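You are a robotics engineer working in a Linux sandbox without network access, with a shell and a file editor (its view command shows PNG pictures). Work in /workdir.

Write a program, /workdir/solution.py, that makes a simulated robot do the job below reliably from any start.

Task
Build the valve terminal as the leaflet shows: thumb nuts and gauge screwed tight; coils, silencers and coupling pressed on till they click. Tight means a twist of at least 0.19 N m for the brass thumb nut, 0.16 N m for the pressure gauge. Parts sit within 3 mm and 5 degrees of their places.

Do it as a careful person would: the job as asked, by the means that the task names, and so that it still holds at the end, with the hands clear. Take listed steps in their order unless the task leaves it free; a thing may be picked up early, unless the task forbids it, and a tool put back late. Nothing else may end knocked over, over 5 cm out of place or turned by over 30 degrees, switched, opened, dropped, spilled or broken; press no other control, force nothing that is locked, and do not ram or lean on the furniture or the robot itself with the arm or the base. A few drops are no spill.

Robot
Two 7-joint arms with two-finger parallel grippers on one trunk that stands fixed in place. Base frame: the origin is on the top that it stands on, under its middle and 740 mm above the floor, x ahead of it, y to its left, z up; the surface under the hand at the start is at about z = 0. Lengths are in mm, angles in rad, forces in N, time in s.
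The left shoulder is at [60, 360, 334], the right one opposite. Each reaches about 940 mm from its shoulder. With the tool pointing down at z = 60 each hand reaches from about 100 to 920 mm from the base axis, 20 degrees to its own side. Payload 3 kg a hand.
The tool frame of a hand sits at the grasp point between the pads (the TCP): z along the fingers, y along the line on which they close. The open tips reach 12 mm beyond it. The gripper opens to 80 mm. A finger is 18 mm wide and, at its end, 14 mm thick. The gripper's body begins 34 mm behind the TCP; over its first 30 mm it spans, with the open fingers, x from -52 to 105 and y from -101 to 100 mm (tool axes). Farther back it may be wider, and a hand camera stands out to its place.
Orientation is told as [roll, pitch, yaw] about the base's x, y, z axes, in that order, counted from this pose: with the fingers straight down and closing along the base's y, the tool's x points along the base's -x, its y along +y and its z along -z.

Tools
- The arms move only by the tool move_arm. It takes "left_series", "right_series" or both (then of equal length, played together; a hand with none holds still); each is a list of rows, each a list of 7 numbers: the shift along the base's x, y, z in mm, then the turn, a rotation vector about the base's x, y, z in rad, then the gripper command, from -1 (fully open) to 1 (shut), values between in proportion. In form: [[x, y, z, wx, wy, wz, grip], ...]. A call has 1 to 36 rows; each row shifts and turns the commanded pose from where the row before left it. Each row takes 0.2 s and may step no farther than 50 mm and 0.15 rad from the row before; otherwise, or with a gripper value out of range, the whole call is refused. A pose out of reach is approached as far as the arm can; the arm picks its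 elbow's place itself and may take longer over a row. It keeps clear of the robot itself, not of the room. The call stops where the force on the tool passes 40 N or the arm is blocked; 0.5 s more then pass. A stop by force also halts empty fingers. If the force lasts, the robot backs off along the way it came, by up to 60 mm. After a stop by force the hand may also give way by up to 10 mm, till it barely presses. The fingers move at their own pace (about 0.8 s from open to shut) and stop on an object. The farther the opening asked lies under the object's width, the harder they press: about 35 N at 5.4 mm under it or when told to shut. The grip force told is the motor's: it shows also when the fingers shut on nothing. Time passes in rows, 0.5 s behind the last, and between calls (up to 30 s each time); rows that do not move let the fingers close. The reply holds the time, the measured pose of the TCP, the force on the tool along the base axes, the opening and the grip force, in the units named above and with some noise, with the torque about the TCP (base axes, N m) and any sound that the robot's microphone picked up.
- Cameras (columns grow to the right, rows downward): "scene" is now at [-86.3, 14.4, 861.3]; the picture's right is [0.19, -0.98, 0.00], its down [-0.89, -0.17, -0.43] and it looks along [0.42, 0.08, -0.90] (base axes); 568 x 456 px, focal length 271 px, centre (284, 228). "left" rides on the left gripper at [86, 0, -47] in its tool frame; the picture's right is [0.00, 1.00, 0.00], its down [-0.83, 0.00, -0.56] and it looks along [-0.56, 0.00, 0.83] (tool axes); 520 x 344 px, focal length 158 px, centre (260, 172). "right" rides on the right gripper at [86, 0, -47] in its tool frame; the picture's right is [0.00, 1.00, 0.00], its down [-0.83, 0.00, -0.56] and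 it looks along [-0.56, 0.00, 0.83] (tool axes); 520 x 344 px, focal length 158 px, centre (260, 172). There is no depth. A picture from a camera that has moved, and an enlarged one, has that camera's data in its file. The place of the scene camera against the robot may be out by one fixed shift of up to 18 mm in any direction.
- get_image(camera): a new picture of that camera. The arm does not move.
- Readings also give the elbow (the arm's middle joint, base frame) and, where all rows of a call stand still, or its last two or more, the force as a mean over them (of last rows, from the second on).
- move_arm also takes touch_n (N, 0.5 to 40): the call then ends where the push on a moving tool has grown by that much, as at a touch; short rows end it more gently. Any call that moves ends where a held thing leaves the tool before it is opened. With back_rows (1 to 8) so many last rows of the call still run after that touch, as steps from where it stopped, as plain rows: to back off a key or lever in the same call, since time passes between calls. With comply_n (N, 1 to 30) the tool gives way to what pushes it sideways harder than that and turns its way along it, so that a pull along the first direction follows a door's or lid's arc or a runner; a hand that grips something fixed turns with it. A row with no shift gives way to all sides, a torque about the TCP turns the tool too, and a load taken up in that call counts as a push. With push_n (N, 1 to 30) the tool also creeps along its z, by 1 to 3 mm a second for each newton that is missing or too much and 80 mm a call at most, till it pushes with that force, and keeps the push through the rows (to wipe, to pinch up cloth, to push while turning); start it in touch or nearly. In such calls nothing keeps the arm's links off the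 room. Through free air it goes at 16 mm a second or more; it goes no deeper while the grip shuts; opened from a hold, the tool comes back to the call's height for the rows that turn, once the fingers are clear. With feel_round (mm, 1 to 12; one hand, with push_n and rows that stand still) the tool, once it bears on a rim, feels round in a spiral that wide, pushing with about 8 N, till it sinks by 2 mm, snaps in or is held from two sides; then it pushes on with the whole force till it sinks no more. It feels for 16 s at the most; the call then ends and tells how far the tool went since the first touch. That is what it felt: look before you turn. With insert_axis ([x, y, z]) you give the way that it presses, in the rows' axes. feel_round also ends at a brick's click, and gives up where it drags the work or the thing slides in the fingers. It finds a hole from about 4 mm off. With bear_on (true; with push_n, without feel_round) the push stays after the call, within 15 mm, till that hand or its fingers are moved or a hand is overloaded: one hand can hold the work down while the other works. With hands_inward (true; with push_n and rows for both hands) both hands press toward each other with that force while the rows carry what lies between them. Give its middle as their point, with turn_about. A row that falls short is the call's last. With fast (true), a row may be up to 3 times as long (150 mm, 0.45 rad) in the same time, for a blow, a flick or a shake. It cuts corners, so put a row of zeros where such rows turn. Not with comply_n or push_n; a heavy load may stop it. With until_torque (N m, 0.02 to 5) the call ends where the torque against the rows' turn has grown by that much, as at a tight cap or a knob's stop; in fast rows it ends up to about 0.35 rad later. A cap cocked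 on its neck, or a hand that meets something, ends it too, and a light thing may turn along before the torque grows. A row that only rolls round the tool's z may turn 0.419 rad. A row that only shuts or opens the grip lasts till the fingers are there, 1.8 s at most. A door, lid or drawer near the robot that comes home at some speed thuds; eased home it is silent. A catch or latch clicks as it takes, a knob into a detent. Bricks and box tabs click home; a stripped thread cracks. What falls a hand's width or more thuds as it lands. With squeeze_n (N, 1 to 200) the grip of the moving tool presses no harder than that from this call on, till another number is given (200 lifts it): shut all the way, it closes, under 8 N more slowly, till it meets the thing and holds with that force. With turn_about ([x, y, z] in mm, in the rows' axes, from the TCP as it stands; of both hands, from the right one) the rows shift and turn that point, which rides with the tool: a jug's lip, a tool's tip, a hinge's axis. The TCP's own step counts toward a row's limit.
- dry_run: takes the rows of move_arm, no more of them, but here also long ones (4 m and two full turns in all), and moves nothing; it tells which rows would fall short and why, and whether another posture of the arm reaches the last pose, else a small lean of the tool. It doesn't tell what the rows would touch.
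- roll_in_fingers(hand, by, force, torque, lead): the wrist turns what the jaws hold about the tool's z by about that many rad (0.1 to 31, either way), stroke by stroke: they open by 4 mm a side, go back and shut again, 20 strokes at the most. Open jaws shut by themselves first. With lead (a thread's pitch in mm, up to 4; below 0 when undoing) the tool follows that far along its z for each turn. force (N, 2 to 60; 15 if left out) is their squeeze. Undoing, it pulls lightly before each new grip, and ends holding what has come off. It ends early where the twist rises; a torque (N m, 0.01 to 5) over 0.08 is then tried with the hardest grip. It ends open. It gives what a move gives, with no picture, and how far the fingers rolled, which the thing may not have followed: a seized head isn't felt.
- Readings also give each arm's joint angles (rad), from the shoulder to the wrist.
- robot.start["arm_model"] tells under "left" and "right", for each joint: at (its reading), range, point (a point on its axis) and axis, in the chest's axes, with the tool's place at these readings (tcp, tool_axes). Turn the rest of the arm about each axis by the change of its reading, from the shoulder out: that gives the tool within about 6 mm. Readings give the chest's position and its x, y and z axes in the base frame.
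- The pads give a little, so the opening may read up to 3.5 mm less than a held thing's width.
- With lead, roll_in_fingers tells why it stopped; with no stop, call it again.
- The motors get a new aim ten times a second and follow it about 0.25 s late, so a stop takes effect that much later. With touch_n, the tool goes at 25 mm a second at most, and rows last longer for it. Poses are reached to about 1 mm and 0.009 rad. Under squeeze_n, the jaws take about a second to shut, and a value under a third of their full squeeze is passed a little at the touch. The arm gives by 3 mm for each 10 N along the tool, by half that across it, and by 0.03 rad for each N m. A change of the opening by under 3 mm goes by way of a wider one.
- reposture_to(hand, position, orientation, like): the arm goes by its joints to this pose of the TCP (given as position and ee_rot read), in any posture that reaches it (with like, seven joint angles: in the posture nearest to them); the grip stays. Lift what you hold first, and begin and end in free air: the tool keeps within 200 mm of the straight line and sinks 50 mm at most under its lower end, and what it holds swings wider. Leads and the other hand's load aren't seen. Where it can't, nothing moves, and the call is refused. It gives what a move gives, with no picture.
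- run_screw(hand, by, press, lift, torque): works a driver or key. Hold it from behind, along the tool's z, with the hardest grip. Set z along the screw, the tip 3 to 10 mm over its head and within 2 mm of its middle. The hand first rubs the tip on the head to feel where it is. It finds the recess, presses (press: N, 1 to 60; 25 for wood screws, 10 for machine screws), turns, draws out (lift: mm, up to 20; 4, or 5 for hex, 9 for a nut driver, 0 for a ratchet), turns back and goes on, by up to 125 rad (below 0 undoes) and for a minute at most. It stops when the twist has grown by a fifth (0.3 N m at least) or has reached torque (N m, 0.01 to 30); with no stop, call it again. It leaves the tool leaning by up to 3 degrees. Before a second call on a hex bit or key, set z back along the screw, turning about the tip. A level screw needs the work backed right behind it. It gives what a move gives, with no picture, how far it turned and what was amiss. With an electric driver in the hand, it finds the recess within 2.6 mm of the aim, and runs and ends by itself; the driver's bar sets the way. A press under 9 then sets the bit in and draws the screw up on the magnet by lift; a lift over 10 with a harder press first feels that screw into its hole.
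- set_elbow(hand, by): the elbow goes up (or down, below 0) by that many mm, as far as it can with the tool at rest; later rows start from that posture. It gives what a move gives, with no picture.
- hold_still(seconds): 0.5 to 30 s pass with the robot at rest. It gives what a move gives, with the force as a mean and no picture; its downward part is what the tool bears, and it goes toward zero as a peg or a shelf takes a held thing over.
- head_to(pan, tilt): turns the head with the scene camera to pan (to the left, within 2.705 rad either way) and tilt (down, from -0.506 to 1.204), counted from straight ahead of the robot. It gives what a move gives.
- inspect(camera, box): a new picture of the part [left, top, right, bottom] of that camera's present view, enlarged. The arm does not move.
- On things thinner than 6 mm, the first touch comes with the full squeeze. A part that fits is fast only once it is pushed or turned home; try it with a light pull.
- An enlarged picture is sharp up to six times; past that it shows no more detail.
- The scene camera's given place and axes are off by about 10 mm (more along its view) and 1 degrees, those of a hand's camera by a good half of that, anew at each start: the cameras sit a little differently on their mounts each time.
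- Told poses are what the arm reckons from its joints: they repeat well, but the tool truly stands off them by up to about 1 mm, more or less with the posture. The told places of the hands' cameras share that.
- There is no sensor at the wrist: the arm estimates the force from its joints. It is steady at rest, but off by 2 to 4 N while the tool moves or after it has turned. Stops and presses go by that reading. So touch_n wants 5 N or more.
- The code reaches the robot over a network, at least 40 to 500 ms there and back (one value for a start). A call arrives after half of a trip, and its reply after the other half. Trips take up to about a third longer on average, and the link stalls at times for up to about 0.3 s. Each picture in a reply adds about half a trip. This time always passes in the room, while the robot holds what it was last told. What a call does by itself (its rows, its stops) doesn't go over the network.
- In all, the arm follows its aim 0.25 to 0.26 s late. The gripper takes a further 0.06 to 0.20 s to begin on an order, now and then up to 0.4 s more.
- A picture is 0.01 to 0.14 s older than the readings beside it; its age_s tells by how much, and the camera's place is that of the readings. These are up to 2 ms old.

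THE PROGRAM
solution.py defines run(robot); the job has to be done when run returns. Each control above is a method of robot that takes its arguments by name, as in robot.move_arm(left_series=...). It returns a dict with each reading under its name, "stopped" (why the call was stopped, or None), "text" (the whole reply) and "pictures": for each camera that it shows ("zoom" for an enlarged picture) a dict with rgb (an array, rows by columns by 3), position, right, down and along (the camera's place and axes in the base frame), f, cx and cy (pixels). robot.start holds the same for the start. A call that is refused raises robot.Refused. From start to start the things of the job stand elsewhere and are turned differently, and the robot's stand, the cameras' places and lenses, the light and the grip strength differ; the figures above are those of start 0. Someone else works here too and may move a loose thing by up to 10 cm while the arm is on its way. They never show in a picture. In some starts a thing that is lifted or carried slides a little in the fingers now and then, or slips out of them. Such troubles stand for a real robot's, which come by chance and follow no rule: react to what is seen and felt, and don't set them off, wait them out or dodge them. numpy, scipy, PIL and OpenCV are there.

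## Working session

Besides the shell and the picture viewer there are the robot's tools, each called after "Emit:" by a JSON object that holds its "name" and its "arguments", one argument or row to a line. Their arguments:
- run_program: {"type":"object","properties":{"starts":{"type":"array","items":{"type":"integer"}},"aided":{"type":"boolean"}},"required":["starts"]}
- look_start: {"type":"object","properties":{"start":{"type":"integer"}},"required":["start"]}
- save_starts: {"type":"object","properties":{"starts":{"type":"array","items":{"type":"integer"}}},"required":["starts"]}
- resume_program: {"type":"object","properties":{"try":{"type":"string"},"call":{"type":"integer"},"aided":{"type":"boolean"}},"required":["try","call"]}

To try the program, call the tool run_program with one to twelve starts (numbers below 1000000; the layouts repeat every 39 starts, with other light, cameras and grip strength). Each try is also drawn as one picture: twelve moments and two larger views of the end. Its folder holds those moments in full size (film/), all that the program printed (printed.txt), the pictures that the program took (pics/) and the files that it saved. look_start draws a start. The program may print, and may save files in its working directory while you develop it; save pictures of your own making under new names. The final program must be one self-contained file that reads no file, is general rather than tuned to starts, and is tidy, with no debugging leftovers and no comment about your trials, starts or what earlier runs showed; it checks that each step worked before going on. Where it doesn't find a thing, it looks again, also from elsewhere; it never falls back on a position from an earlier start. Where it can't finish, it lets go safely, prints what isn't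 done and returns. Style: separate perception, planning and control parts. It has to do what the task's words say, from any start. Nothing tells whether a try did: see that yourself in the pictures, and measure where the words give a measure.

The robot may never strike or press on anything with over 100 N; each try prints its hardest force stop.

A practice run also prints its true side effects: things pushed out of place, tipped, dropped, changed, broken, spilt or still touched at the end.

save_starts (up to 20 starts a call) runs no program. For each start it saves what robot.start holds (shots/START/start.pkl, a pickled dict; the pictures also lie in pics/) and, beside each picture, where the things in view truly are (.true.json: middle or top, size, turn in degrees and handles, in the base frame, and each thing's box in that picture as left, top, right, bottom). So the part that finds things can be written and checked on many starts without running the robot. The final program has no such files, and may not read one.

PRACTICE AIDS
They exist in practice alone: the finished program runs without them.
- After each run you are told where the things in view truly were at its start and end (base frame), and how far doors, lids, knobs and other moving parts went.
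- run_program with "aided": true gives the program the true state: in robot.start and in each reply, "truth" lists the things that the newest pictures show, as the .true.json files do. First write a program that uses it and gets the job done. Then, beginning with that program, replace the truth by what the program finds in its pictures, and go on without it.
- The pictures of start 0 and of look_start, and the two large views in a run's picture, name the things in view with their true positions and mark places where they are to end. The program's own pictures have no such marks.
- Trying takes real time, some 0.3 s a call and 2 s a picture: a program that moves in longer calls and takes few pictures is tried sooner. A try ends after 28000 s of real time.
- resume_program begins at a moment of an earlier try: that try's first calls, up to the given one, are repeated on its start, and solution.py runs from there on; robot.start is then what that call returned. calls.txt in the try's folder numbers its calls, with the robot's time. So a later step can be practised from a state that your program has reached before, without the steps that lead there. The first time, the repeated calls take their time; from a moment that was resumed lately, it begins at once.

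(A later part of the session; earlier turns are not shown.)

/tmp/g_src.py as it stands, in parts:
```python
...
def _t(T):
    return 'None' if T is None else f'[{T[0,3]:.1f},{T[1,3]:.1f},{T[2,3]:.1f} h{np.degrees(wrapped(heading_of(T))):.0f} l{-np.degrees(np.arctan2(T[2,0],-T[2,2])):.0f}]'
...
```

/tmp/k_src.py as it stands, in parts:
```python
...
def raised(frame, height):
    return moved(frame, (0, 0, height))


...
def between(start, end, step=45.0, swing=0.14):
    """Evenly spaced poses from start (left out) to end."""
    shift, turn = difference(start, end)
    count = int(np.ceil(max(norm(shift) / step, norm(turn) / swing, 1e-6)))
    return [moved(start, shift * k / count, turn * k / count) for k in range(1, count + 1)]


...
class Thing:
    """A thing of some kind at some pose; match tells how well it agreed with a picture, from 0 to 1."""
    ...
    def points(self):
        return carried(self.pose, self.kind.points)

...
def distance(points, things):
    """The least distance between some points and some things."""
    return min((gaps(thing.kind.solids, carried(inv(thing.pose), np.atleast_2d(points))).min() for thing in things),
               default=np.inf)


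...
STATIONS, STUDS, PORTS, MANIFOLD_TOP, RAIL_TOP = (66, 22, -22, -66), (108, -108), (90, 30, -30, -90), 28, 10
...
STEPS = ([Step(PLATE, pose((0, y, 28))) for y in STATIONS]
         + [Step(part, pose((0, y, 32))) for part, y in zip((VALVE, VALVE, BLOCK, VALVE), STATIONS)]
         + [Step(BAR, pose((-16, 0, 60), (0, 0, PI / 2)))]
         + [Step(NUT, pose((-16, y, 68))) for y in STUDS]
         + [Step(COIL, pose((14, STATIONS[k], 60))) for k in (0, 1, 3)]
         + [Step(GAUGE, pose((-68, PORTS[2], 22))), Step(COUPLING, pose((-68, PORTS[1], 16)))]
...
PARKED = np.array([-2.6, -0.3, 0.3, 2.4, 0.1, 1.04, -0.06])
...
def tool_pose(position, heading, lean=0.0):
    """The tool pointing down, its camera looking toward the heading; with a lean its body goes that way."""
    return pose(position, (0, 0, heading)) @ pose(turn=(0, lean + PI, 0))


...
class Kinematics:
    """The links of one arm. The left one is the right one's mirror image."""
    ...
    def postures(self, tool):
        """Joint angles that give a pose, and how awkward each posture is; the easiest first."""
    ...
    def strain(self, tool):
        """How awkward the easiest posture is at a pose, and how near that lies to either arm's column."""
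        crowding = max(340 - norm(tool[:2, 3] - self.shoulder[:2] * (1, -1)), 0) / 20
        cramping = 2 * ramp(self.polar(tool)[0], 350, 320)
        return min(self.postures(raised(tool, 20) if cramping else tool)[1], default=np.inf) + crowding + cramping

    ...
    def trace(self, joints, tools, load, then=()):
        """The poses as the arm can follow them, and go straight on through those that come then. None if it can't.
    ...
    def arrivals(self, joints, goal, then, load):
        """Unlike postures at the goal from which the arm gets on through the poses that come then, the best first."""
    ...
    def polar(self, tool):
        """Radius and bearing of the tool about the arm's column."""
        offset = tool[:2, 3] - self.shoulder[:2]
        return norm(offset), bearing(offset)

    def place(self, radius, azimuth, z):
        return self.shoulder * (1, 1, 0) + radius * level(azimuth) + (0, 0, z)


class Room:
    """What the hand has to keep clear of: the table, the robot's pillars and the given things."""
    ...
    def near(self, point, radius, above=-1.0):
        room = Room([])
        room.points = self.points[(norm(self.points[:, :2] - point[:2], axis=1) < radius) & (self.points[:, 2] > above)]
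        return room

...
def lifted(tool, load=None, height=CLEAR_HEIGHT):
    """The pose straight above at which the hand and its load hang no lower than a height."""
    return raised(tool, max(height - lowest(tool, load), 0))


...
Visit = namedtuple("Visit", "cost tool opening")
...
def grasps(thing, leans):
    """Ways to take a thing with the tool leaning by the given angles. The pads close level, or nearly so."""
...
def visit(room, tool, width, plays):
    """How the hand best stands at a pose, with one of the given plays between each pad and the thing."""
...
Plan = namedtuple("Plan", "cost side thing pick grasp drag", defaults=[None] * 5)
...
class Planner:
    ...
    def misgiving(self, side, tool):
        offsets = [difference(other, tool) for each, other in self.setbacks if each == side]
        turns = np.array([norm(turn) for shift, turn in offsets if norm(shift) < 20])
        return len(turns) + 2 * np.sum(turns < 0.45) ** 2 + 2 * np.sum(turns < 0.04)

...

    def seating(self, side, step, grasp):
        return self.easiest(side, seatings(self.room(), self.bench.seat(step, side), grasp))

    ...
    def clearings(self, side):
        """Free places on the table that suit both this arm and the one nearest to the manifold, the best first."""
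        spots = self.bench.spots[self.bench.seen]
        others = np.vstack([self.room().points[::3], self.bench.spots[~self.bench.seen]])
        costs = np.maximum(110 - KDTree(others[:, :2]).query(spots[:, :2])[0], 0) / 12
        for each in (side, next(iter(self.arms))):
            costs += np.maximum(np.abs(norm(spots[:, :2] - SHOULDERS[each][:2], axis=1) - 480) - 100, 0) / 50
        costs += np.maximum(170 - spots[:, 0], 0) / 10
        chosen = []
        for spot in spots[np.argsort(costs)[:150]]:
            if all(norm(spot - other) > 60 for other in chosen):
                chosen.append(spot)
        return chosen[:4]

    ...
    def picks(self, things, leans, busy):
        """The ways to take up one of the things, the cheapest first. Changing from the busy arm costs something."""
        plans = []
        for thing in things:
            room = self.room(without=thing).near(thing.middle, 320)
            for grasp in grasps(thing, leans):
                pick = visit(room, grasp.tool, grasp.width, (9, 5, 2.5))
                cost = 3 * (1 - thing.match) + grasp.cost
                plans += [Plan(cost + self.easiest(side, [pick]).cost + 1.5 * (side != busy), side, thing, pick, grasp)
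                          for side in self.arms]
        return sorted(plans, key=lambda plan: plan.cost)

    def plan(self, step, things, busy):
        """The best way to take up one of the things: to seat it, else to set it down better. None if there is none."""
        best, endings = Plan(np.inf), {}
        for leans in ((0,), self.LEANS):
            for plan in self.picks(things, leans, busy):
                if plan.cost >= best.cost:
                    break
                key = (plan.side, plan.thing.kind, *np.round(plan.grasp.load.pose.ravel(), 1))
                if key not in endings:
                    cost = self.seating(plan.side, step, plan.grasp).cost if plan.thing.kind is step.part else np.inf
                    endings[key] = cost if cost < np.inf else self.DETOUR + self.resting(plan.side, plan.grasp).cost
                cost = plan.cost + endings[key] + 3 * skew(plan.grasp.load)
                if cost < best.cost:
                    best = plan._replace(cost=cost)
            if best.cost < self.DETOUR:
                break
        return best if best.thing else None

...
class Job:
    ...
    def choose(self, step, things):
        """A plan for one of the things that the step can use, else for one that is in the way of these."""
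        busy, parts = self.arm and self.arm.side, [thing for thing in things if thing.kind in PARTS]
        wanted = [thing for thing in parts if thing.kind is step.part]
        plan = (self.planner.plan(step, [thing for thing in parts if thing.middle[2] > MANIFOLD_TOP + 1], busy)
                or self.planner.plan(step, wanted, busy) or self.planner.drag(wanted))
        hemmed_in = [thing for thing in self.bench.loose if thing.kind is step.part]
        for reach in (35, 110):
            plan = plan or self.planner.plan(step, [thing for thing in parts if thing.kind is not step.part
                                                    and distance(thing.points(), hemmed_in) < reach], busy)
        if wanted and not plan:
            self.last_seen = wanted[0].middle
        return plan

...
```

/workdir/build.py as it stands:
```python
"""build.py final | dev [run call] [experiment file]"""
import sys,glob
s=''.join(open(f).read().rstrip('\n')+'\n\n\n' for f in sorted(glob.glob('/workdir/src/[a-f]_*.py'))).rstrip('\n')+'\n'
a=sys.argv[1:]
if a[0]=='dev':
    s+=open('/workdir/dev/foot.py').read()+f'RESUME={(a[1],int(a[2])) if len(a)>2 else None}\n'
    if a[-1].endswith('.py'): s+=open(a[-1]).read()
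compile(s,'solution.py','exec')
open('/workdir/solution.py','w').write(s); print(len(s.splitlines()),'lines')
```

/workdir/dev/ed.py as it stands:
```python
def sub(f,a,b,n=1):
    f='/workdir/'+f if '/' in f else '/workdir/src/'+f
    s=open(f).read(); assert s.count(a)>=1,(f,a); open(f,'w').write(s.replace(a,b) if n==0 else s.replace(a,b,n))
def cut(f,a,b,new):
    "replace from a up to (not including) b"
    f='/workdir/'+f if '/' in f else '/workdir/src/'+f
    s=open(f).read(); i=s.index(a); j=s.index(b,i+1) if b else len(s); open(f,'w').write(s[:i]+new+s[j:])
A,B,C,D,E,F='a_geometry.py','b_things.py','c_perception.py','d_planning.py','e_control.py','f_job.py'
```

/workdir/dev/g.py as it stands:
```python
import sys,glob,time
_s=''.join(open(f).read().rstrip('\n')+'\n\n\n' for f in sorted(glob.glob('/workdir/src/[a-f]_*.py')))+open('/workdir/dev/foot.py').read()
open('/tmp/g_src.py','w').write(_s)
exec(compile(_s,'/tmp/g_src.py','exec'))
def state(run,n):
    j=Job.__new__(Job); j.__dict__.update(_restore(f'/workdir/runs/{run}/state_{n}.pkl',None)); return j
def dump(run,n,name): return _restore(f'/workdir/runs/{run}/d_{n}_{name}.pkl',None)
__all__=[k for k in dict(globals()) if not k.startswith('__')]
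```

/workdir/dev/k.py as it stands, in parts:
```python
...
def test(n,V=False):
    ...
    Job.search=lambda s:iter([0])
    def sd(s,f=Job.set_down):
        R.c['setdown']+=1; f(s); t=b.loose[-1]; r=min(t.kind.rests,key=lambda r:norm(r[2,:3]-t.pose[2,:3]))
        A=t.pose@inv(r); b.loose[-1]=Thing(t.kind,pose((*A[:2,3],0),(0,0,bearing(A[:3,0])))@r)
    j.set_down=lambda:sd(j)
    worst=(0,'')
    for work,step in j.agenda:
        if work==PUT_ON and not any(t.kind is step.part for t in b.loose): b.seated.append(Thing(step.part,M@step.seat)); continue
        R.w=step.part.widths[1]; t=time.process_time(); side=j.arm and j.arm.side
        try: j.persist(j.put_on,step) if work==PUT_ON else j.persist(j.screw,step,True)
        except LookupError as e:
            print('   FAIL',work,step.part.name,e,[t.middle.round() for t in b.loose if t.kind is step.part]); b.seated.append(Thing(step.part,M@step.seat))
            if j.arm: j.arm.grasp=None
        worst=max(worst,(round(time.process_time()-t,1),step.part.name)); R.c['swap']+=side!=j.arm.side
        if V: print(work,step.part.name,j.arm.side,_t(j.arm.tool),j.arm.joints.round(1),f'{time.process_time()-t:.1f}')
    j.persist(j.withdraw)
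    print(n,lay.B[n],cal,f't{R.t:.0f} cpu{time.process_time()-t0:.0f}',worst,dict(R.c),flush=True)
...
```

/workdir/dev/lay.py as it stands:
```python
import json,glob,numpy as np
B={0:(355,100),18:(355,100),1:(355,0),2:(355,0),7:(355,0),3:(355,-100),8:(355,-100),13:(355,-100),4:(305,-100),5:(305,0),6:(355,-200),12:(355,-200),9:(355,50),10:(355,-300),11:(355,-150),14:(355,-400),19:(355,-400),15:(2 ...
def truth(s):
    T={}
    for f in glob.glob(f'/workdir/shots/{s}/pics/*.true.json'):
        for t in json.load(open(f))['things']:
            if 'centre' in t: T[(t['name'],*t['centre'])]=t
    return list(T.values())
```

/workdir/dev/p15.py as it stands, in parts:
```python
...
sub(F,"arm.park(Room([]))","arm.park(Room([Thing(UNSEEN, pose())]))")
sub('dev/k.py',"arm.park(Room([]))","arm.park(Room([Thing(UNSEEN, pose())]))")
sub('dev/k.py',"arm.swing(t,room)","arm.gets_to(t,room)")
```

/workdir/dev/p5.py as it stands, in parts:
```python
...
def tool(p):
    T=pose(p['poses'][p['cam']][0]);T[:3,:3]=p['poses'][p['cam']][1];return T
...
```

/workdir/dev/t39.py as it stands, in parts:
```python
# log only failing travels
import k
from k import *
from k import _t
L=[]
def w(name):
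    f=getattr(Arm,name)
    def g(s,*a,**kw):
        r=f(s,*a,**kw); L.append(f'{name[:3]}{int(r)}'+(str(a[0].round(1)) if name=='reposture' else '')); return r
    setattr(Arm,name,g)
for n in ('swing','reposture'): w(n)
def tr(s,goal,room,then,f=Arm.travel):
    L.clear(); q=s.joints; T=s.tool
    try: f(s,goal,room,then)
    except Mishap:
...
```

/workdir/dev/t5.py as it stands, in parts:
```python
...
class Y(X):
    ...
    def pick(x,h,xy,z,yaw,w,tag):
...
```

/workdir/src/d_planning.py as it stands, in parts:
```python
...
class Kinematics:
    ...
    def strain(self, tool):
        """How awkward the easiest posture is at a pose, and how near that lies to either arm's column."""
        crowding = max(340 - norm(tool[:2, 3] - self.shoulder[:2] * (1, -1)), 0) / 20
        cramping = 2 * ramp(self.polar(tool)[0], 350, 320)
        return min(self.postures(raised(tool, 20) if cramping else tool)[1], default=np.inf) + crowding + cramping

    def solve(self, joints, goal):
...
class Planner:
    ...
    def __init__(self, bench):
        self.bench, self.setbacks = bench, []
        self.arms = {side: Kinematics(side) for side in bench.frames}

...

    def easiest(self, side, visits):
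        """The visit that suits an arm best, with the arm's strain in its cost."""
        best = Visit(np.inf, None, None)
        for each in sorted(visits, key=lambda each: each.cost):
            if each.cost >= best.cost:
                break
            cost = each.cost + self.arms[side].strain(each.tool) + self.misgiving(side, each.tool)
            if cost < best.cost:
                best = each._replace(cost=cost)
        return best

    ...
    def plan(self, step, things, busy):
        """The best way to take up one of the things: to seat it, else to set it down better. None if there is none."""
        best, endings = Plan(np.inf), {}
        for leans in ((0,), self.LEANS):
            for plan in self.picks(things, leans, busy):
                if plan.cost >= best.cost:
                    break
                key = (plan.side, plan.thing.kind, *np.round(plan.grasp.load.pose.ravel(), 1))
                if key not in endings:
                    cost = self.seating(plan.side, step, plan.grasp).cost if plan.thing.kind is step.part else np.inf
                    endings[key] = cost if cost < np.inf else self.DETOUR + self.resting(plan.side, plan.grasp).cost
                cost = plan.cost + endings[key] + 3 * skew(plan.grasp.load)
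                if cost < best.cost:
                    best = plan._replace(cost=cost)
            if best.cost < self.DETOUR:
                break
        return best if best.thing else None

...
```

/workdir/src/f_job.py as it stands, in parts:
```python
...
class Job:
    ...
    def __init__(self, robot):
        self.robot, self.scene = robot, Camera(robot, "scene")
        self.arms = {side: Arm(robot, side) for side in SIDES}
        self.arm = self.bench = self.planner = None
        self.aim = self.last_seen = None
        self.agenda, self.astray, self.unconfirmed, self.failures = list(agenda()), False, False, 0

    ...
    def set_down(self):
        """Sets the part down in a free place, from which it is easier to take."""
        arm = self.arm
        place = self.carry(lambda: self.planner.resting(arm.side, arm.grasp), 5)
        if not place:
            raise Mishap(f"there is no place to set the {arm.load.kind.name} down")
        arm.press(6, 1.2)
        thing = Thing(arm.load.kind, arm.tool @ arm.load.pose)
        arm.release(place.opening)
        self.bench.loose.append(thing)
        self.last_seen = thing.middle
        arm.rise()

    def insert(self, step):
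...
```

```bash
cd /workdir/dev && export OMP_NUM_THREADS=1 OPENBLAS_NUM_THREADS=1 && cat > e1.py <<'E'
from ed import *
sub(D,'''        return min(self.postures(raised(tool, 20) if cramping else tool)[1], default=np.inf) + crowding + cramping
''','''        return crowding + cramping + max(min(self.postures(raised(tool, height))[1], default=np.inf)
                                         for height in ((-10, 20) if cramping else (0,)))
''')
sub(D,'self.bench, self.setbacks = bench, []','self.bench, self.setbacks, self.detours = bench, [], []')
sub(D,'''    def easiest(self''','''    def is_urgent(self, thing):
        """Whether a part lies on the manifold, or where the growing terminal would later keep the hand from it."""
        if thing.middle[2] > MANIFOLD_TOP + 1:
            return True
        last = max(k for k, step in enumerate(STEPS) if step.part is thing.kind)
        terminal = [Thing(step.part, self.bench.frame @ step.seat) for step in STEPS[:last]]
        failures = sum(norm(tool[:2, 3] - thing.middle[:2]) < 30 for _, tool in self.setbacks)
        if last <= len(self.bench.seated) or failures > 4 or distance(thing.points()[::9], terminal) > 120:
            return False
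        room = Room(self.bench.fixed + terminal).near(thing.middle, 320)
        return all(visit(room, each.tool, each.width, (5,)).cost > 5 for each in grasps(thing, (0,)))

    def easiest(self''')
sub(D,'''        best, endings = Plan(np.inf), {}
''','''        best, endings, detour = Plan(np.inf), {}, self.DETOUR * (1 + self.detours.count(step.part))
''')
sub(D,'else self.DETOUR + self.resting','else detour + self.resting')
sub(F,'''        self.bench.loose.append(thing)
        self.last_seen = thing.middle
''','''        self.bench.loose.append(thing)
        self.planner.detours.append(thing.kind)
        self.last_seen = thing.middle
''')
sub(F,'''            self.last_seen = None
            if work''','''            self.last_seen, self.planner.detours = None, []
            if work''')
E
python e1.py; (timeout 570 python t39.py 5 8 9 10 13 16 19 >/tmp/o1 2>&1 & timeout 570 python t39.py 14 15 0 1 2 3 6 7 >/tmp/o2 2>&1; wait); cat /tmp/o1 /tmp/o2 | grep -v "^trying" | sed 's/  */ /g' | cut -c1-260
```

```text
 from [305,22,114 h90 l0] [-0.3 0.2 1.2 2.7 -0.5 0.4 -3.4] to [230,322,115 h178 l0] ['[230,322,23 h178 l0]'] 1 None strain 4.5 swi0
 from [305,22,114 h90 l0] [-0.3 0.2 1.2 2.7 -0.5 0.4 -3.4] to [230,367,115 h179 l0] ['[230,367,23 h179 l0]'] 1 None strain 4.6 swi0
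 from [305,22,114 h-90 l0] [ 0.9 0.1 0.1 2.7 -0. 0.4 -0.6] to [230,432,132 h-149 l0] ['[230,432,30 h-149 l0]'] 1 None strain 4.3 swi0
 from [305,22,114 h-90 l0] [ 0.9 0.1 0.1 2.7 -0. 0.4 -0.6] to [230,432,132 h-149 l0] ['[230,432,30 h-149 l0]'] 1 None strain 4.3 swi0
 from [-233,698,325 h132 l-1] [-2.6 -0.3 0.3 2.4 0.1 1. -0.1] to [131,201,125 h150 l0] ['[131,201,23 h150 l0]'] 1 None strain 4.4
 from [-233,698,325 h132 l-1] [-2.6 -0.3 0.3 2.4 0.1 1. -0.1] to [131,201,125 h75 l0] ['[131,201,23 h75 l0]'] 1 None strain 4.5
 from [-233,698,325 h132 l-1] [-2.6 -0.3 0.3 2.4 0.1 1. -0.1] to [131,201,125 h120 l0] ['[131,201,23 h120 l0]'] 1 None strain 4.5
 short move rise [313,-319,36 h-120 l0] [ 1.29 0.28 -0.73 2.92 1.54 0.19 1.14] -> [313,-319,138 h-117 l10] [313,-319,109 h-116 l-0] [ 0.98 -0.23 -1.01 2.9 0.02 0.79 2.02]
 short move rise [313,-319,109 h-116 l-0] [ 0.98 -0.23 -1.01 2.9 0.02 0.79 2.02] -> [313,-319,137 h-115 l0] [313,-319,126 h-116 l1] [ 0.95 -0.27 -0.99 2.85 -0.01 0.92 2.06]
5 (305, 0) {'right': 5, 'left': 5} t814 cpu68 (11.7, 'valve coil') {'rep': 136, 'swap': 6, 'setdown': 3}
 from [339,-5,114 h-90 l-0] [ 0.2 0.2 0.7 2.6 -0.3 0.4 -3.6] to [215,-360,118 h-180 l0] ['[215,-360,16 h-180 l0]'] 1 None strain 5.1 swi0
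 from [339,-5,114 h-90 l-0] [ 0.2 0.2 0.7 2.6 -0.3 0.4 -3.6] to [215,-360,118 h-150 l0] ['[215,-360,16 h-150 l0]'] 1 None strain 5.0 swi0
 from [339,8,114 h-144 l0] [ 0.3 0.2 0.6 2.5 -0.3 0.5 -2.6] to [215,-360,118 h150 l0] ['[215,-360,16 h150 l0]'] 1 None strain 5.1 swi0
8 (355, -100) {'right': 5, 'left': 5} t602 cpu34 (7.9, 'thumb nut') {'rep': 78, 'swap': 6}
 short move rise [285,250,19 h83 l-0] [ 0.53 0.32 0.24 2.8 1.89 -0.08 0.31] -> [285,250,114 h83 l0] [285,250,23 h83 l-0] [ 0.5 0.31 0.27 2.82 1.87 -0.09 0.34]
 short move rise [285,250,23 h83 l-0] [ 0.5 0.31 0.27 2.82 1.87 -0.09 0.34] -> [285,250,114 h83 l0] [285,250,27 h83 l-0] [ 0.43 0.3 0.34 2.84 1.81 -0.1 0.4 ]
 from [339,158,114 h-133 l0] [ 0.3 0.6 0.8 2. -0.7 0.8 -2.4] to [174,-273,117 h-135 l17] ['[174,-273,15 h-135 l17]'] 1 None strain 4.6 swi0 rep1[ 2.5 0.3 -1.9 2.9 -2.8 -0.5 -0.4] swi0 rep1[-1.2 0.2 1.9 2.9 2.8 -0.5 0.3] swi0
9 (355, 50) {'left': 5, 'right': 5} t744 cpu52 (8.3, 'thumb nut') {'rep': 141, 'swap': 6, 'setdown': 1}
 from [339,-408,115 h113 l-3] [ 1. 0.3 -1.3 2.6 -2.5 -0.5 0.3] to [339,-408,114 h-76 l0] ['[339,-408,84 h31 l0]'] 4 None strain 5.0 swi0
 short settle carry [368,-278,132 h-153 l-8] [-0.72 -0.33 0.95 2.9 1.12 0.76 1.95] -> [368,-278,103 h-158 l-17] [368,-278,108 h-157 l-16] [-0.64 -0.17 1.18 2.93 1.58 0.17 1.74]
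 FAIL put on valve coil no valve coil was found that the hands can take [array([ 441., -281., 13.])]
 from [287,-210,114 h180 l0] [ 1.6 0.3 -1.2 2.6 -2.6 -0.5 -0.1] to [185,-277,138 h-120 l17] ['[185,-277,36 h-120 l17]'] 1 None strain 4.8 swi0
 from [287,-210,114 h180 l0] [ 1.6 0.3 -1.2 2.6 -2.6 -0.5 -0.1] to [186,-277,138 h-150 l17] ['[186,-277,36 h-150 l17]'] 1 None strain 4.9 swi0
10 (355, -300) {'right': 5, 'left': 5} t814 cpu55 (10.3, 'silencer') {'rep': 175, 'swap': 11}
 from [355,-78,114 h-90 l0] [ 0.7 0.3 0.3 2.3 -0.2 0.5 -0.5] to [118,182,124 h161 l0] ['[118,182,22 h161 l0]'] 1 None strain 4.1 swi0
 from [355,-78,114 h-90 l0] [ 0.7 0.3 0.3 2.3 -0.2 0.5 -0.5] to [118,182,124 h-19 l0] ['[118,182,22 h-19 l0]'] 1 None strain 4.2 swi0
13 (355, -100) {'right': 5, 'left': 5} t654 cpu39 (8.0, 'valve coil') {'rep': 93, 'swap': 7, 'setdown': 1}
 short settle lower [-6,157,48 h115 l-0] [ 1.55 0.22 0.64 2.87 2.18 -0.16 2. ] -> [-6,157,22 h115 l0] [-6,157,44 h115 l-0] [ 1.65 0.22 0.55 2.87 2.14 -0.14 2.05]
16 (305, -50) {'right': 5, 'left': 5} t757 cpu65 (13.1, 'blanking block') {'rep': 129, 'swap': 5, 'setdown': 3}
 from [-233,-698,325 h-132 l-1] [-2.6 -0.3 0.3 2.4 0.1 1. -0.1] to [219,-424,118 h-165 l0] ['[219,-424,15 h-165 l0]'] 1 None strain 4.4
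 from [-233,-698,325 h-132 l-1] [-2.6 -0.3 0.3 2.4 0.1 1. -0.1] to [219,-424,118 h135 l0] ['[219,-424,15 h135 l0]'] 1 None strain 4.5
 from [-233,-698,325 h-132 l-1] [-2.6 -0.3 0.3 2.4 0.1 1. -0.1] to [219,-424,118 h165 l0] ['[219,-424,15 h165 l0]'] 1 None strain 4.5
 short settle lower [453,-378,35 h165 l0] [-2.36 -0.42 2.52 2.63 0.96 0.29 -3.62] -> [453,-378,23 h165 l0] [453,-378,35 h165 l0] [-2.36 -0.42 2.52 2.63 0.96 0.29 -3.62]
 from [287,-430,114 h158 l0] [ 0.9 0.2 -1.3 2.7 -2.7 -0.4 -0.4] to [287,-430,114 h-101 l0] ['[287,-430,58 h11 l0]'] 4 None strain 4.7 swi0
19 (355, -400) {'right': 5, 'left': 5} t822 cpu81 (19.0, 'valve coil') {'rep': 152, 'swap': 6, 'setdown': 3}
 from [355,-378,123 h90 l-6] [ 1. -0.5 -1.2 2.9 -0.8 0.8 -1. ] to [119,-182,124 h-85 l0] ['[119,-182,22 h-85 l0]'] 1 None strain 4.2 swi0
 short move fetch [119,-181,119 h95 l-7] [ 0. 0.11 1.4 2.78 2.84 -0.48 -3.12] -> [119,-181,50 h95 l-17] [119,-181,117 h95 l-12] [ 0.36 0.19 1.08 2.74 2.75 -0.56 -2.98]
 short settle lower [135,-106,97 h-110 l9] [ 2.84 1.36 -1.54 2.85 1.54 1.9 1.86] -> [135,-106,22 h-107 l0] [135,-106,97 h-110 l9] [ 2.84 1.36 -1.54 2.85 1.54 1.9 1.86]
 short settle lower [135,-106,76 h73 l-20] [ 1.96 -0.02 -0.67 2.9 -0.1 0.62 0.12] -> [135,-106,22 h73 l0] [135,-106,57 h73 l-13] [ 1.97 0.04 -0.66 2.97 -0.02 0.37 0.05]
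 from [339,-495,117 h90 l-1] [ 0.6 -0.5 -1.3 2.9 -1. 0.7 -1.3] to [208,-448,118 h-180 l0] ['[208,-448,16 h-180 l0]'] 1 None strain 4.4 swi0
 from [339,-495,117 h90 l-1] [ 0.6 -0.5 -1.3 2.9 -1. 0.7 -1.3] to [208,-448,118 h120 l0] ['[208,-448,16 h120 l0]'] 1 None strain 4.4 swi0
 from [339,-495,117 h90 l-1] [ 0.6 -0.5 -1.3 2.9 -1. 0.7 -1.3] to [208,-448,118 h150 l0] ['[208,-448,16 h150 l0]'] 1 None strain 4.5 swi0
 from [369,-378,120 h45 l-1] [-1.1 -0.4 1.2 2.9 0.8 0.7 -1.4] to [211,-247,125 h165 l0] ['[211,-247,23 h165 l0]'] 1 None strain 4.1 swi0
 from [369,-378,120 h45 l-1] [-1.1 -0.4 1.2 2.9 0.8 0.7 -1.4] to [211,-247,125 h-105 l0] ['[211,-247,23 h-105 l0]'] 1 None strain 4.1 swi0
 from [369,-378,120 h45 l-1] [-1.1 -0.4 1.2 2.9 0.8 0.7 -1.4] to [211,-247,125 h-165 l0] ['[211,-247,23 h-165 l0]'] 1 None strain 4.1 swi0
 from [369,-378,120 h45 l-1] [-1.1 -0.4 1.2 2.9 0.8 0.7 -1.4] to [211,-247,125 h-135 l0] ['[211,-247,23 h-135 l0]'] 1 None strain 4.2 swi0
 from [369,-378,120 h45 l-1] [-1.1 -0.4 1.2 2.9 0.8 0.7 -1.4] to [211,-247,125 h-15 l0] ['[211,-247,23 h-15 l0]'] 1 None strain 4.2 swi0
 from [369,-466,117 h-0 l-7] [ 0.2 -0.1 -0.5 2.9 -0.2 0.5 -0.2] to [287,-430,114 h-101 l0] ['[287,-430,58 h11 l0]'] 4 None strain 4.7 swi0
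14 (355, -400) {'right': 5, 'left': 5} t960 cpu136 (29.2, 'valve coil') {'rep': 217, 'swap': 8, 'setdown': 3}
 from [255,-172,114 h-90 l0] [ 1.2 0.4 0. 2.2 -0. 0.6 -0.3] to [180,216,114 h90 l0] ['[180,216,20 h90 l0]'] 1 None strain 4.1 swi0
 from [255,-172,114 h-90 l0] [ 1.2 0.4 0. 2.2 -0. 0.6 -0.3] to [180,216,114 h-90 l0] ['[180,216,20 h-90 l0]'] 1 None strain 4.2 swi0
 from [255,-128,114 h-90 l0] [ 0.9 0.3 0.3 2.3 -0.2 0.5 -0.3] to [37,189,124 h38 l0] ['[37,189,22 h38 l0]'] 1 None strain 4.5 swi0
 from [255,-128,114 h-90 l0] [ 0.9 0.3 0.3 2.3 -0.2 0.5 -0.3] to [37,189,124 h-142 l0] ['[37,189,22 h-142 l0]'] 1 None strain 4.7 swi0
 from [239,-42,114 h-144 l-0] [ 1.8 -0.1 -0.8 2.8 -0.1 0.4 -2.6] to [233,-330,118 h-135 l0] ['[233,-330,16 h-135 l0]'] 1 None strain 4.3 swi0
 from [391,-613,143 h-30 l-0] [-0.2 -0. -0.5 2.7 -0. 0.5 -0.1] to [187,-240,143 h-180 l-0] ['[187,-240,57 h-180 l-0]'] 2 silencer strain 5.2 swi0
 from [391,-613,143 h-30 l-0] [-0.2 -0. -0.5 2.7 -0. 0.5 -0.1] to [187,-240,143 h0 l-0] ['[187,-240,57 h0 l-0]'] 2 silencer strain 5.3 swi0
 from [513,-613,143 h-30 l-0] [-0.1 0.2 -0.4 2.3 0.2 0.6 -0.1] to [187,-240,143 h-135 l-0] ['[187,-240,57 h-135 l-0]'] 2 silencer strain 5.2 swi0
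 from [513,-613,143 h-30 l-0] [-0.1 0.2 -0.4 2.3 0.2 0.6 -0.1] to [187,-240,143 h-180 l-0] ['[187,-240,57 h-180 l-0]'] 2 silencer strain 5.2 swi0
 from [513,-613,143 h-30 l-0] [-0.1 0.2 -0.4 2.3 0.2 0.6 -0.1] to [187,-240,143 h0 l-0] ['[187,-240,57 h0 l-0]'] 2 silencer strain 5.3 swi0
 from [513,-613,143 h-30 l-0] [-0.1 0.2 -0.4 2.3 0.2 0.6 -0.1] to [187,-240,143 h-113 l-0] ['[187,-240,57 h-113 l-0]'] 2 silencer strain 5.2 swi0
 from [391,-613,143 h-30 l-0] [ 0.1 -0. -0.7 2.7 -0. 0.5 -0.1] to [187,-240,143 h-180 l-0] ['[187,-240,57 h-180 l-0]'] 2 silencer strain 5.2 swi0
 from [391,-613,143 h-30 l-0] [ 0.1 -0. -0.7 2.7 -0. 0.5 -0.1] to [187,-240,143 h0 l-0] ['[187,-240,57 h0 l-0]'] 2 silencer strain 5.3 swi0
 from [513,-613,143 h-30 l-0] [ 0.1 0.3 -0.6 2.3 0.3 0.6 -0.2] to [187,-240,143 h-135 l-0] ['[187,-240,57 h-135 l-0]'] 2 silencer strain 5.2 swi0
 from [513,-613,143 h-30 l-0] [ 0.1 0.3 -0.6 2.3 0.3 0.6 -0.2] to [187,-240,143 h-180 l-0] ['[187,-240,57 h-180 l-0]'] 2 silencer strain 5.2 swi0
 FAIL put on silencer too many attempts have failed [array([ 391., -613., 22.])]
15 (255, -150) {'right': 5, 'left': 5} t824 cpu133 (70.2, 'silencer') {'rep': 122, 'swap': 6, 'setdown': 10}
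 short move rise [278,410,20 h-89 l-0] [-0.52 0.31 -0.04 2.82 -2.15 -0.01 0.05] -> [278,410,114 h-89 l0] [278,410,35 h-89 l-0] [-0.33 0.24 -0.25 2.88 -2. -0.06 -0.12]
 short move rise [278,410,35 h-89 l-0] [-0.33 0.24 -0.25 2.88 -2. -0.06 -0.12] -> [278,410,114 h-89 l0] [278,410,39 h-89 l-0] [-0.25 0.22 -0.33 2.9 -1.94 -0.08 -0.18]
 from [287,190,114 h23 l0] [ 0.9 0.5 0.3 2. -0.2 0.6 0.9] to [99,-226,138 h-105 l17] ['[99,-226,36 h-105 l17]'] 1 None strain 4.9 swi0
0 (355, 100) {'left': 5, 'right': 5} t645 cpu39 (7.5, 'valve coil') {'rep': 77, 'swap': 4, 'setdown': 1}
 from [-233,-698,325 h-132 l-1] [-2.6 -0.3 0.3 2.4 0.1 1. -0.1] to [163,-224,118 h-165 l0] ['[163,-224,16 h-165 l0]'] 1 None strain 4.5
 from [-233,-698,325 h-132 l-1] [-2.6 -0.3 0.3 2.4 0.1 1. -0.1] to [163,-224,118 h-90 l0] ['[163,-224,16 h-90 l0]'] 1 None strain 4.5
 from [-233,-698,325 h-132 l-1] [-2.6 -0.3 0.3 2.4 0.1 1. -0.1] to [163,-224,118 h-135 l0] ['[163,-224,16 h-135 l0]'] 1 None strain 4.6
1 (355, 0) {'right': 5, 'left': 5} t575 cpu30 (4.6, 'thumb nut') {'rep': 66, 'swap': 2, 'setdown': 1}
2 (355, 0) {'right': 5, 'left': 5} t563 cpu27 (8.3, 'valve coil') {'rep': 66, 'swap': 1}
 short move rise [281,216,23 h100 l0] [ 2.76 -0.34 -2.57 2.87 -1.63 0.18 -2.74] -> [281,216,115 h100 l0] [281,216,64 h100 l0] [ 1.94 -0.38 -1.78 2.98 -1.37 0.38 -3.04]
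 from [355,-122,114 h-90 l-0] [ 1. 0.4 0. 2.2 -0. 0.6 -0.5] to [249,331,124 h165 l0] ['[249,331,22 h165 l0]'] 1 None strain 4.1 swi0
3 (355, -100) {'right': 5, 'left': 5} t600 cpu36 (5.3, 'solenoid valve') {'rep': 72, 'swap': 4, 'setdown': 1}
 short move rise [142,231,17 h142 l17] [ 1.32 0.53 -0.64 2.82 -2.13 -0.37 -1.01] -> [142,231,119 h142 l17] [142,231,90 h142 l17] [ 1.79 0.35 -1.06 2.82 -2.5 -0.55 -0.57]
 short move rise [142,231,90 h142 l17] [ 1.79 0.35 -1.06 2.82 -2.5 -0.55 -0.57] -> [142,231,124 h141 l7] [142,231,108 h141 l11] [ 2.21 0.18 -1.38 2.85 -2.76 -0.48 -0.22]
 from [339,-92,114 h-155 l0] [ 0.1 0. 0.6 2.8 -0. 0.4 -2.8] to [215,-238,118 h-165 l0] ['[215,-238,16 h-165 l0]'] 1 None strain 4.0 swi0
 from [339,-92,114 h-155 l0] [ 0.1 0. 0.6 2.8 -0. 0.4 -2.8] to [215,-238,118 h-135 l0] ['[215,-238,16 h-135 l0]'] 1 None strain 4.1 swi0
 from [-233,-698,325 h-132 l-1] [-2.6 -0.3 0.3 2.4 0.1 1. -0.1] to [217,-381,130 h-165 l0] ['[217,-381,28 h-165 l0]'] 1 None strain 5.1
 from [-233,-698,325 h-132 l-1] [-2.6 -0.3 0.3 2.4 0.1 1. -0.1] to [217,-381,130 h135 l0] ['[217,-381,28 h135 l0]'] 1 None strain 5.1
6 (355, -200) {'right': 5, 'left': 5} t746 cpu59 (8.6, 'hose coupling') {'rep': 118, 'swap': 6, 'setdown': 1}
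 short move fetch [286,266,129 h94 l20] [ 1.49 -0.51 -1.14 2.9 -0.74 1.06 -3.63] -> [286,266,34 h93 l0] [286,266,124 h93 l13] [ 1.37 -0.59 -1.13 2.98 -0.87 0.95 -3.6 ]
 from [355,22,114 h-90 l0] [ 0.3 0.2 0.6 2.6 -0.2 0.4 -0.6] to [87,170,124 h104 l0] ['[87,170,22 h104 l0]'] 1 None strain 4.2 swi0
 from [-233,-698,325 h-132 l-1] [-2.6 -0.3 0.3 2.4 0.1 1. -0.1] to [86,-203,138 h-60 l17] ['[86,-203,36 h-60 l17]'] 1 None strain 4.8
 from [-233,-698,325 h-132 l-1] [-2.6 -0.3 0.3 2.4 0.1 1. -0.1] to [87,-204,138 h-135 l17] ['[87,-204,36 h-135 l17]'] 1 None strain 4.8
7 (355, 0) {'right': 5, 'left': 5} t647 cpu43 (9.9, 'blanking block') {'rep': 92, 'swap': 5, 'setdown': 1}
```

```bash
cd /workdir/dev && export OMP_NUM_THREADS=1 OPENBLAS_NUM_THREADS=1 && cat > t40.py <<'E'
from g import *
K=Kinematics('right')
for lean in (0,.3,.6):
  for r in (130,150,170,185,200,230,260):
    T=tool_pose(K.place(r,.6,23),.6,lean); P,c=K.postures(T)
    if not len(P): print(lean,r,'none'); continue
    up=K.trace(P[0],between(T,lifted(T),30),None)
    zs=[z for z in range(0,130,10) if len(K.postures(raised(T,z))[0])]
    print(lean,r,P[0].round(2),round(c[0],1),'z to',max(zs),'up',up and _t(up.tools[-1]),'arr',len(list(K.arrivals(PARKED,lifted(T),[T],None))))
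E
python t40.py
```

```text
0 130 none
0 150 none
0 170 [ 1.07  0.27 -0.13  2.92  2.47  0.05 -2.13] 2.6 z to 80 up None arr 0
0 185 [ 1.09  0.27 -0.13  2.9   2.34  0.05 -1.97] 2.3 z to 120 up None arr 0
0 200 [ 0.93  0.29 -0.    2.86  2.33  0.   -2.01] 2.1 z to 120 up None arr 1
0 230 [ 0.11  0.28  0.11  2.87 -1.93  0.03  1.55] 1.9 z to 110 up None arr 0
0 260 [ 0.41  0.29 -0.14  2.85 -1.64 -0.04  1.31] 1.7 z to 110 up None arr 9
0.3 130 [ 0.21  0.48  0.61  2.84  2.34 -0.29 -2.13] 2.6 z to 70 up None arr 0
0.3 150 [ 0.15  0.51  0.64  2.78  2.35 -0.35 -2.17] 2.6 z to 60 up [183.8,-275.3,118.7 h33 l-8] arr 2
0.3 170 [ 0.11  0.55  0.66  2.71  2.36 -0.41 -2.21] 2.6 z to 50 up [200.3,-264.0,121.3 h33 l-2] arr 2
0.3 185 [ 0.06  0.58  0.7   2.67  2.34 -0.45 -2.21] 2.6 z to 40 up [212.7,-255.5,120.2 h33 l-5] arr 2
0.3 200 [ 0.05  0.6   0.7   2.62  2.36 -0.49 -2.25] 2.6 z to 30 up [225.1,-247.1,120.4 h33 l-5] arr 3
0.3 230 [-0.74  0.44  0.99  2.91 -1.05  0.54  0.71] 1.7 z to 120 up [249.8,-230.1,121.2 h36 l-26] arr 11
0.3 260 [ 0.62  0.2  -0.01  2.91  0.01  0.33 -0.01] 0.9 z to 120 up [274.6,-213.2,116.6 h34 l-24] arr 15
0.6 130 none
0.6 150 [-1.14  0.95  1.14  2.92 -1.25  1.21  0.83] 1.8 z to 20 up [183.8,-275.3,124.0 h41 l-44] arr 4
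0.6 170 [-0.76  0.51  1.01  2.92 -0.85  0.81  0.59] 1.6 z to 120 up [200.3,-264.0,120.2 h37 l-44] arr 8
0.6 185 [-0.2   0.27  0.65  2.92 -0.39  0.65  0.27] 1.2 z to 120 up [212.7,-255.5,117.1 h34 l-41] arr 14
0.6 200 [ 0.63  0.22 -0.02  2.89  0.01  0.63 -0.01] 0.8 z to 120 up [225.1,-247.1,117.0 h34 l-38] arr 15
0.6 230 [ 0.63  0.25 -0.02  2.8   0.01  0.69 -0.01] 0.6 z to 120 up [249.8,-230.1,117.0 h34 l-34] arr 15
0.6 260 [ 0.62  0.29 -0.02  2.71  0.01  0.74 -0.01] 0.5 z to 120 up [274.6,-213.2,117.0 h34 l-34] arr 14
```

```bash
cd /workdir/dev && export OMP_NUM_THREADS=1 OPENBLAS_NUM_THREADS=1 && cat > e1.py <<'E'
from ed import *
sub(D,'''        return crowding + cramping + max(min(self.postures(raised(tool, height))[1], default=np.inf)
                                         for height in ((-10, 20) if cramping else (0,)))
''','''        return min(self.postures(raised(tool, 20) if cramping else tool)[1], default=np.inf) + crowding + cramping
''')
sub(D,'self.bench, self.setbacks, self.detours = bench, [], []','self.bench, self.setbacks, self.detours, self.reach = bench, [], [], {}')
cut(D,'    def easiest(self','    def seating(self','''    def attainable(self, side, tool):
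        """Whether an arm can come down to a pose from above, which near its column is not a matter of course."""
        arm, key = self.arms[side], (side, *np.round(tool[:3, 3] / 8), *np.round(tool[:3, 2], 1), round(tool[0, 1]))
        if key not in self.reach:
            self.reach[key] = arm.polar(tool)[0] > 350 or any(map(len, arm.arrivals(PARKED, lifted(tool), [tool], None)))
        return self.reach[key]

    def effort(self, side, each):
        """The cost of a visit for one arm."""
        return each.cost + (each.cost < np.inf and self.arms[side].strain(each.tool) + self.misgiving(side, each.tool))

    def easiest(self, side, visits):
        """The visit that suits an arm best, with the arm's effort as its cost."""
        best = Visit(np.inf, None, None)
        for each in sorted(visits, key=lambda each: each.cost):
            if each.cost >= best.cost:
                break
            cost = self.effort(side, each)
            if cost < best.cost and self.attainable(side, each.tool):
                best = each._replace(cost=cost)
        return best

''')
sub(D,'self.easiest(side, [pick]).cost','self.effort(side, pick)',0)
sub(D,'''                key = (plan.side, plan.thing.kind''','''                if not self.attainable(plan.side, plan.pick.tool):
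                    continue
                key = (plan.side, plan.thing.kind''')
sub(F,'''        plan = (self.planner.plan(step, [thing for thing in parts if thing.middle[2] > MANIFOLD_TOP + 1], busy)
''','''        plan = (self.planner.plan(step, list(filter(self.planner.is_urgent, parts)), busy)
''')
E
python e1.py; (timeout 570 python k.py 5 8 9 10 13 16 19 4 12 >/tmp/o1 2>&1 & timeout 570 python k.py 14 15 0 1 2 3 6 7 >/tmp/o2 2>&1; wait); cat /tmp/o1 /tmp/o2 | sed 's/  */ /g; s/trying again: the//' | cut -c1-160 | uniq -c
```

```text
      1 5 (305, 0) {'right': 5, 'left': 5} t716 cpu62 (11.0, 'valve coil') {'rep': 117, 'swap': 5, 'setdown': 2}
      1  left arm fell short of [280. 264. 34.]
      1 8 (355, -100) {'right': 5, 'left': 5} t670 cpu40 (14.7, 'seal plate') {'rep': 92, 'setdown': 2, 'swap': 5}
      1  right arm finds no way to [ 174. -273. 117.]
      1 9 (355, 50) {'left': 5, 'right': 5} t741 cpu68 (11.8, 'valve coil') {'rep': 140, 'swap': 6, 'setdown': 1}
      1  right arm finds no way to [ 185. -277. 138.]
      1  right arm finds no way to [ 186. -278. 138.]
      1  right arm finds no way to [ 186. -277. 138.]
      1  right arm finds no way to [ 339. -408. 114.]
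      1 10 (355, -300) {'right': 5, 'left': 5} t863 cpu84 (27.7, 'seal plate') {'rep': 177, 'setdown': 2, 'swap': 11}
      2  left arm finds no way to [118. 182. 132.]
      1 13 (355, -100) {'right': 5, 'left': 5} t661 cpu43 (9.1, 'valve coil') {'rep': 96, 'swap': 7, 'setdown': 1}
      1 16 (305, -50) {'right': 5, 'left': 5} t730 cpu73 (14.9, 'valve coil') {'rep': 121, 'swap': 5, 'setdown': 3}
      1  right arm finds no way to [ 287. -430. 114.]
      1 19 (355, -400) {'right': 5, 'left': 5} t847 cpu83 (12.3, 'seal plate') {'rep': 156, 'setdown': 4, 'swap': 5}
      1 4 (305, -100) {'right': 5, 'left': 5} t704 cpu42 (8.2, 'seal plate') {'rep': 105, 'setdown': 3, 'swap': 6}
      1 12 (355, -200) {'right': 5, 'left': 5} t707 cpu34 (4.7, 'seal plate') {'rep': 112, 'setdown': 1, 'swap': 8}
      1  right arm fell short of [ 119. -181. 50.]
      2  right arm fell short of [ 135. -106. 22.]
      1  right arm finds no way to [ 287. -430. 114.]
      1 14 (355, -400) {'right': 5, 'left': 5} t886 cpu82 (15.9, 'solenoid valve') {'rep': 197, 'swap': 8, 'setdown': 2}
      1  FAIL put on silencer too many attempts have failed [array([ 513., -613., 22.])]
      1 15 (255, -150) {'right': 5, 'left': 5} t1014 cpu178 (118.8, 'silencer') {'rep': 126, 'setdown': 22, 'swap': 6}
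      1  right arm finds no way to [ 99. -226. 138.]
      1 0 (355, 100) {'left': 5, 'right': 5} t651 cpu49 (10.2, 'valve coil') {'rep': 82, 'setdown': 1, 'swap': 4}
      1 1 (355, 0) {'right': 5, 'left': 5} t630 cpu30 (5.5, 'thumb nut') {'rep': 82, 'setdown': 1, 'swap': 4}
      1 2 (355, 0) {'right': 5, 'left': 5} t555 cpu32 (10.3, 'valve coil') {'rep': 63, 'swap': 1}
      1 3 (355, -100) {'right': 5, 'left': 5} t581 cpu30 (5.1, 'solenoid valve') {'rep': 76, 'swap': 4}
      1  right arm finds no way to [ 218. -381. 128.]
      1 6 (355, -200) {'right': 5, 'left': 5} t799 cpu71 (15.9, 'valve coil') {'rep': 122, 'setdown': 2, 'swap': 9}
      1  left arm fell short of [286. 266. 34.]
      1  right arm finds no way to [ 86. -203. 138.]
      1  right arm finds no way to [ 87. -204. 138.]
      1 7 (355, 0) {'right': 5, 'left': 5} t654 cpu41 (8.5, 'valve coil') {'rep': 95, 'swap': 5, 'setdown': 1}
```

```bash
cd /workdir/dev && export OMP_NUM_THREADS=1 OPENBLAS_NUM_THREADS=1 && cat > e1.py <<'E'
from ed import *
sub(D,'''        """Free places on the table that suit both this arm and the one nearest to the manifold, the best first."""
''','''        """Free places that suit this arm and the one nearest to the manifold, after a detour both; the best first."""
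''')
sub(D,'for each in (side, next(iter(self.arms))):','for each in self.arms if self.detours else (side, next(iter(self.arms))):')
sub('dev/k.py','R.w=step.part.widths[1];','R.w=step.part.widths[1]; j.planner.detours=[];')
E
python e1.py; python k.py 15 | cut -c1-160 | uniq -c; cd ..; python build.py dev
```

```text
      1 15 (255, -150) {'right': 5, 'left': 5} t800 cpu67 (18.9, 'silencer') {'rep': 143, 'setdown': 4, 'swap': 5}
2217 lines
```

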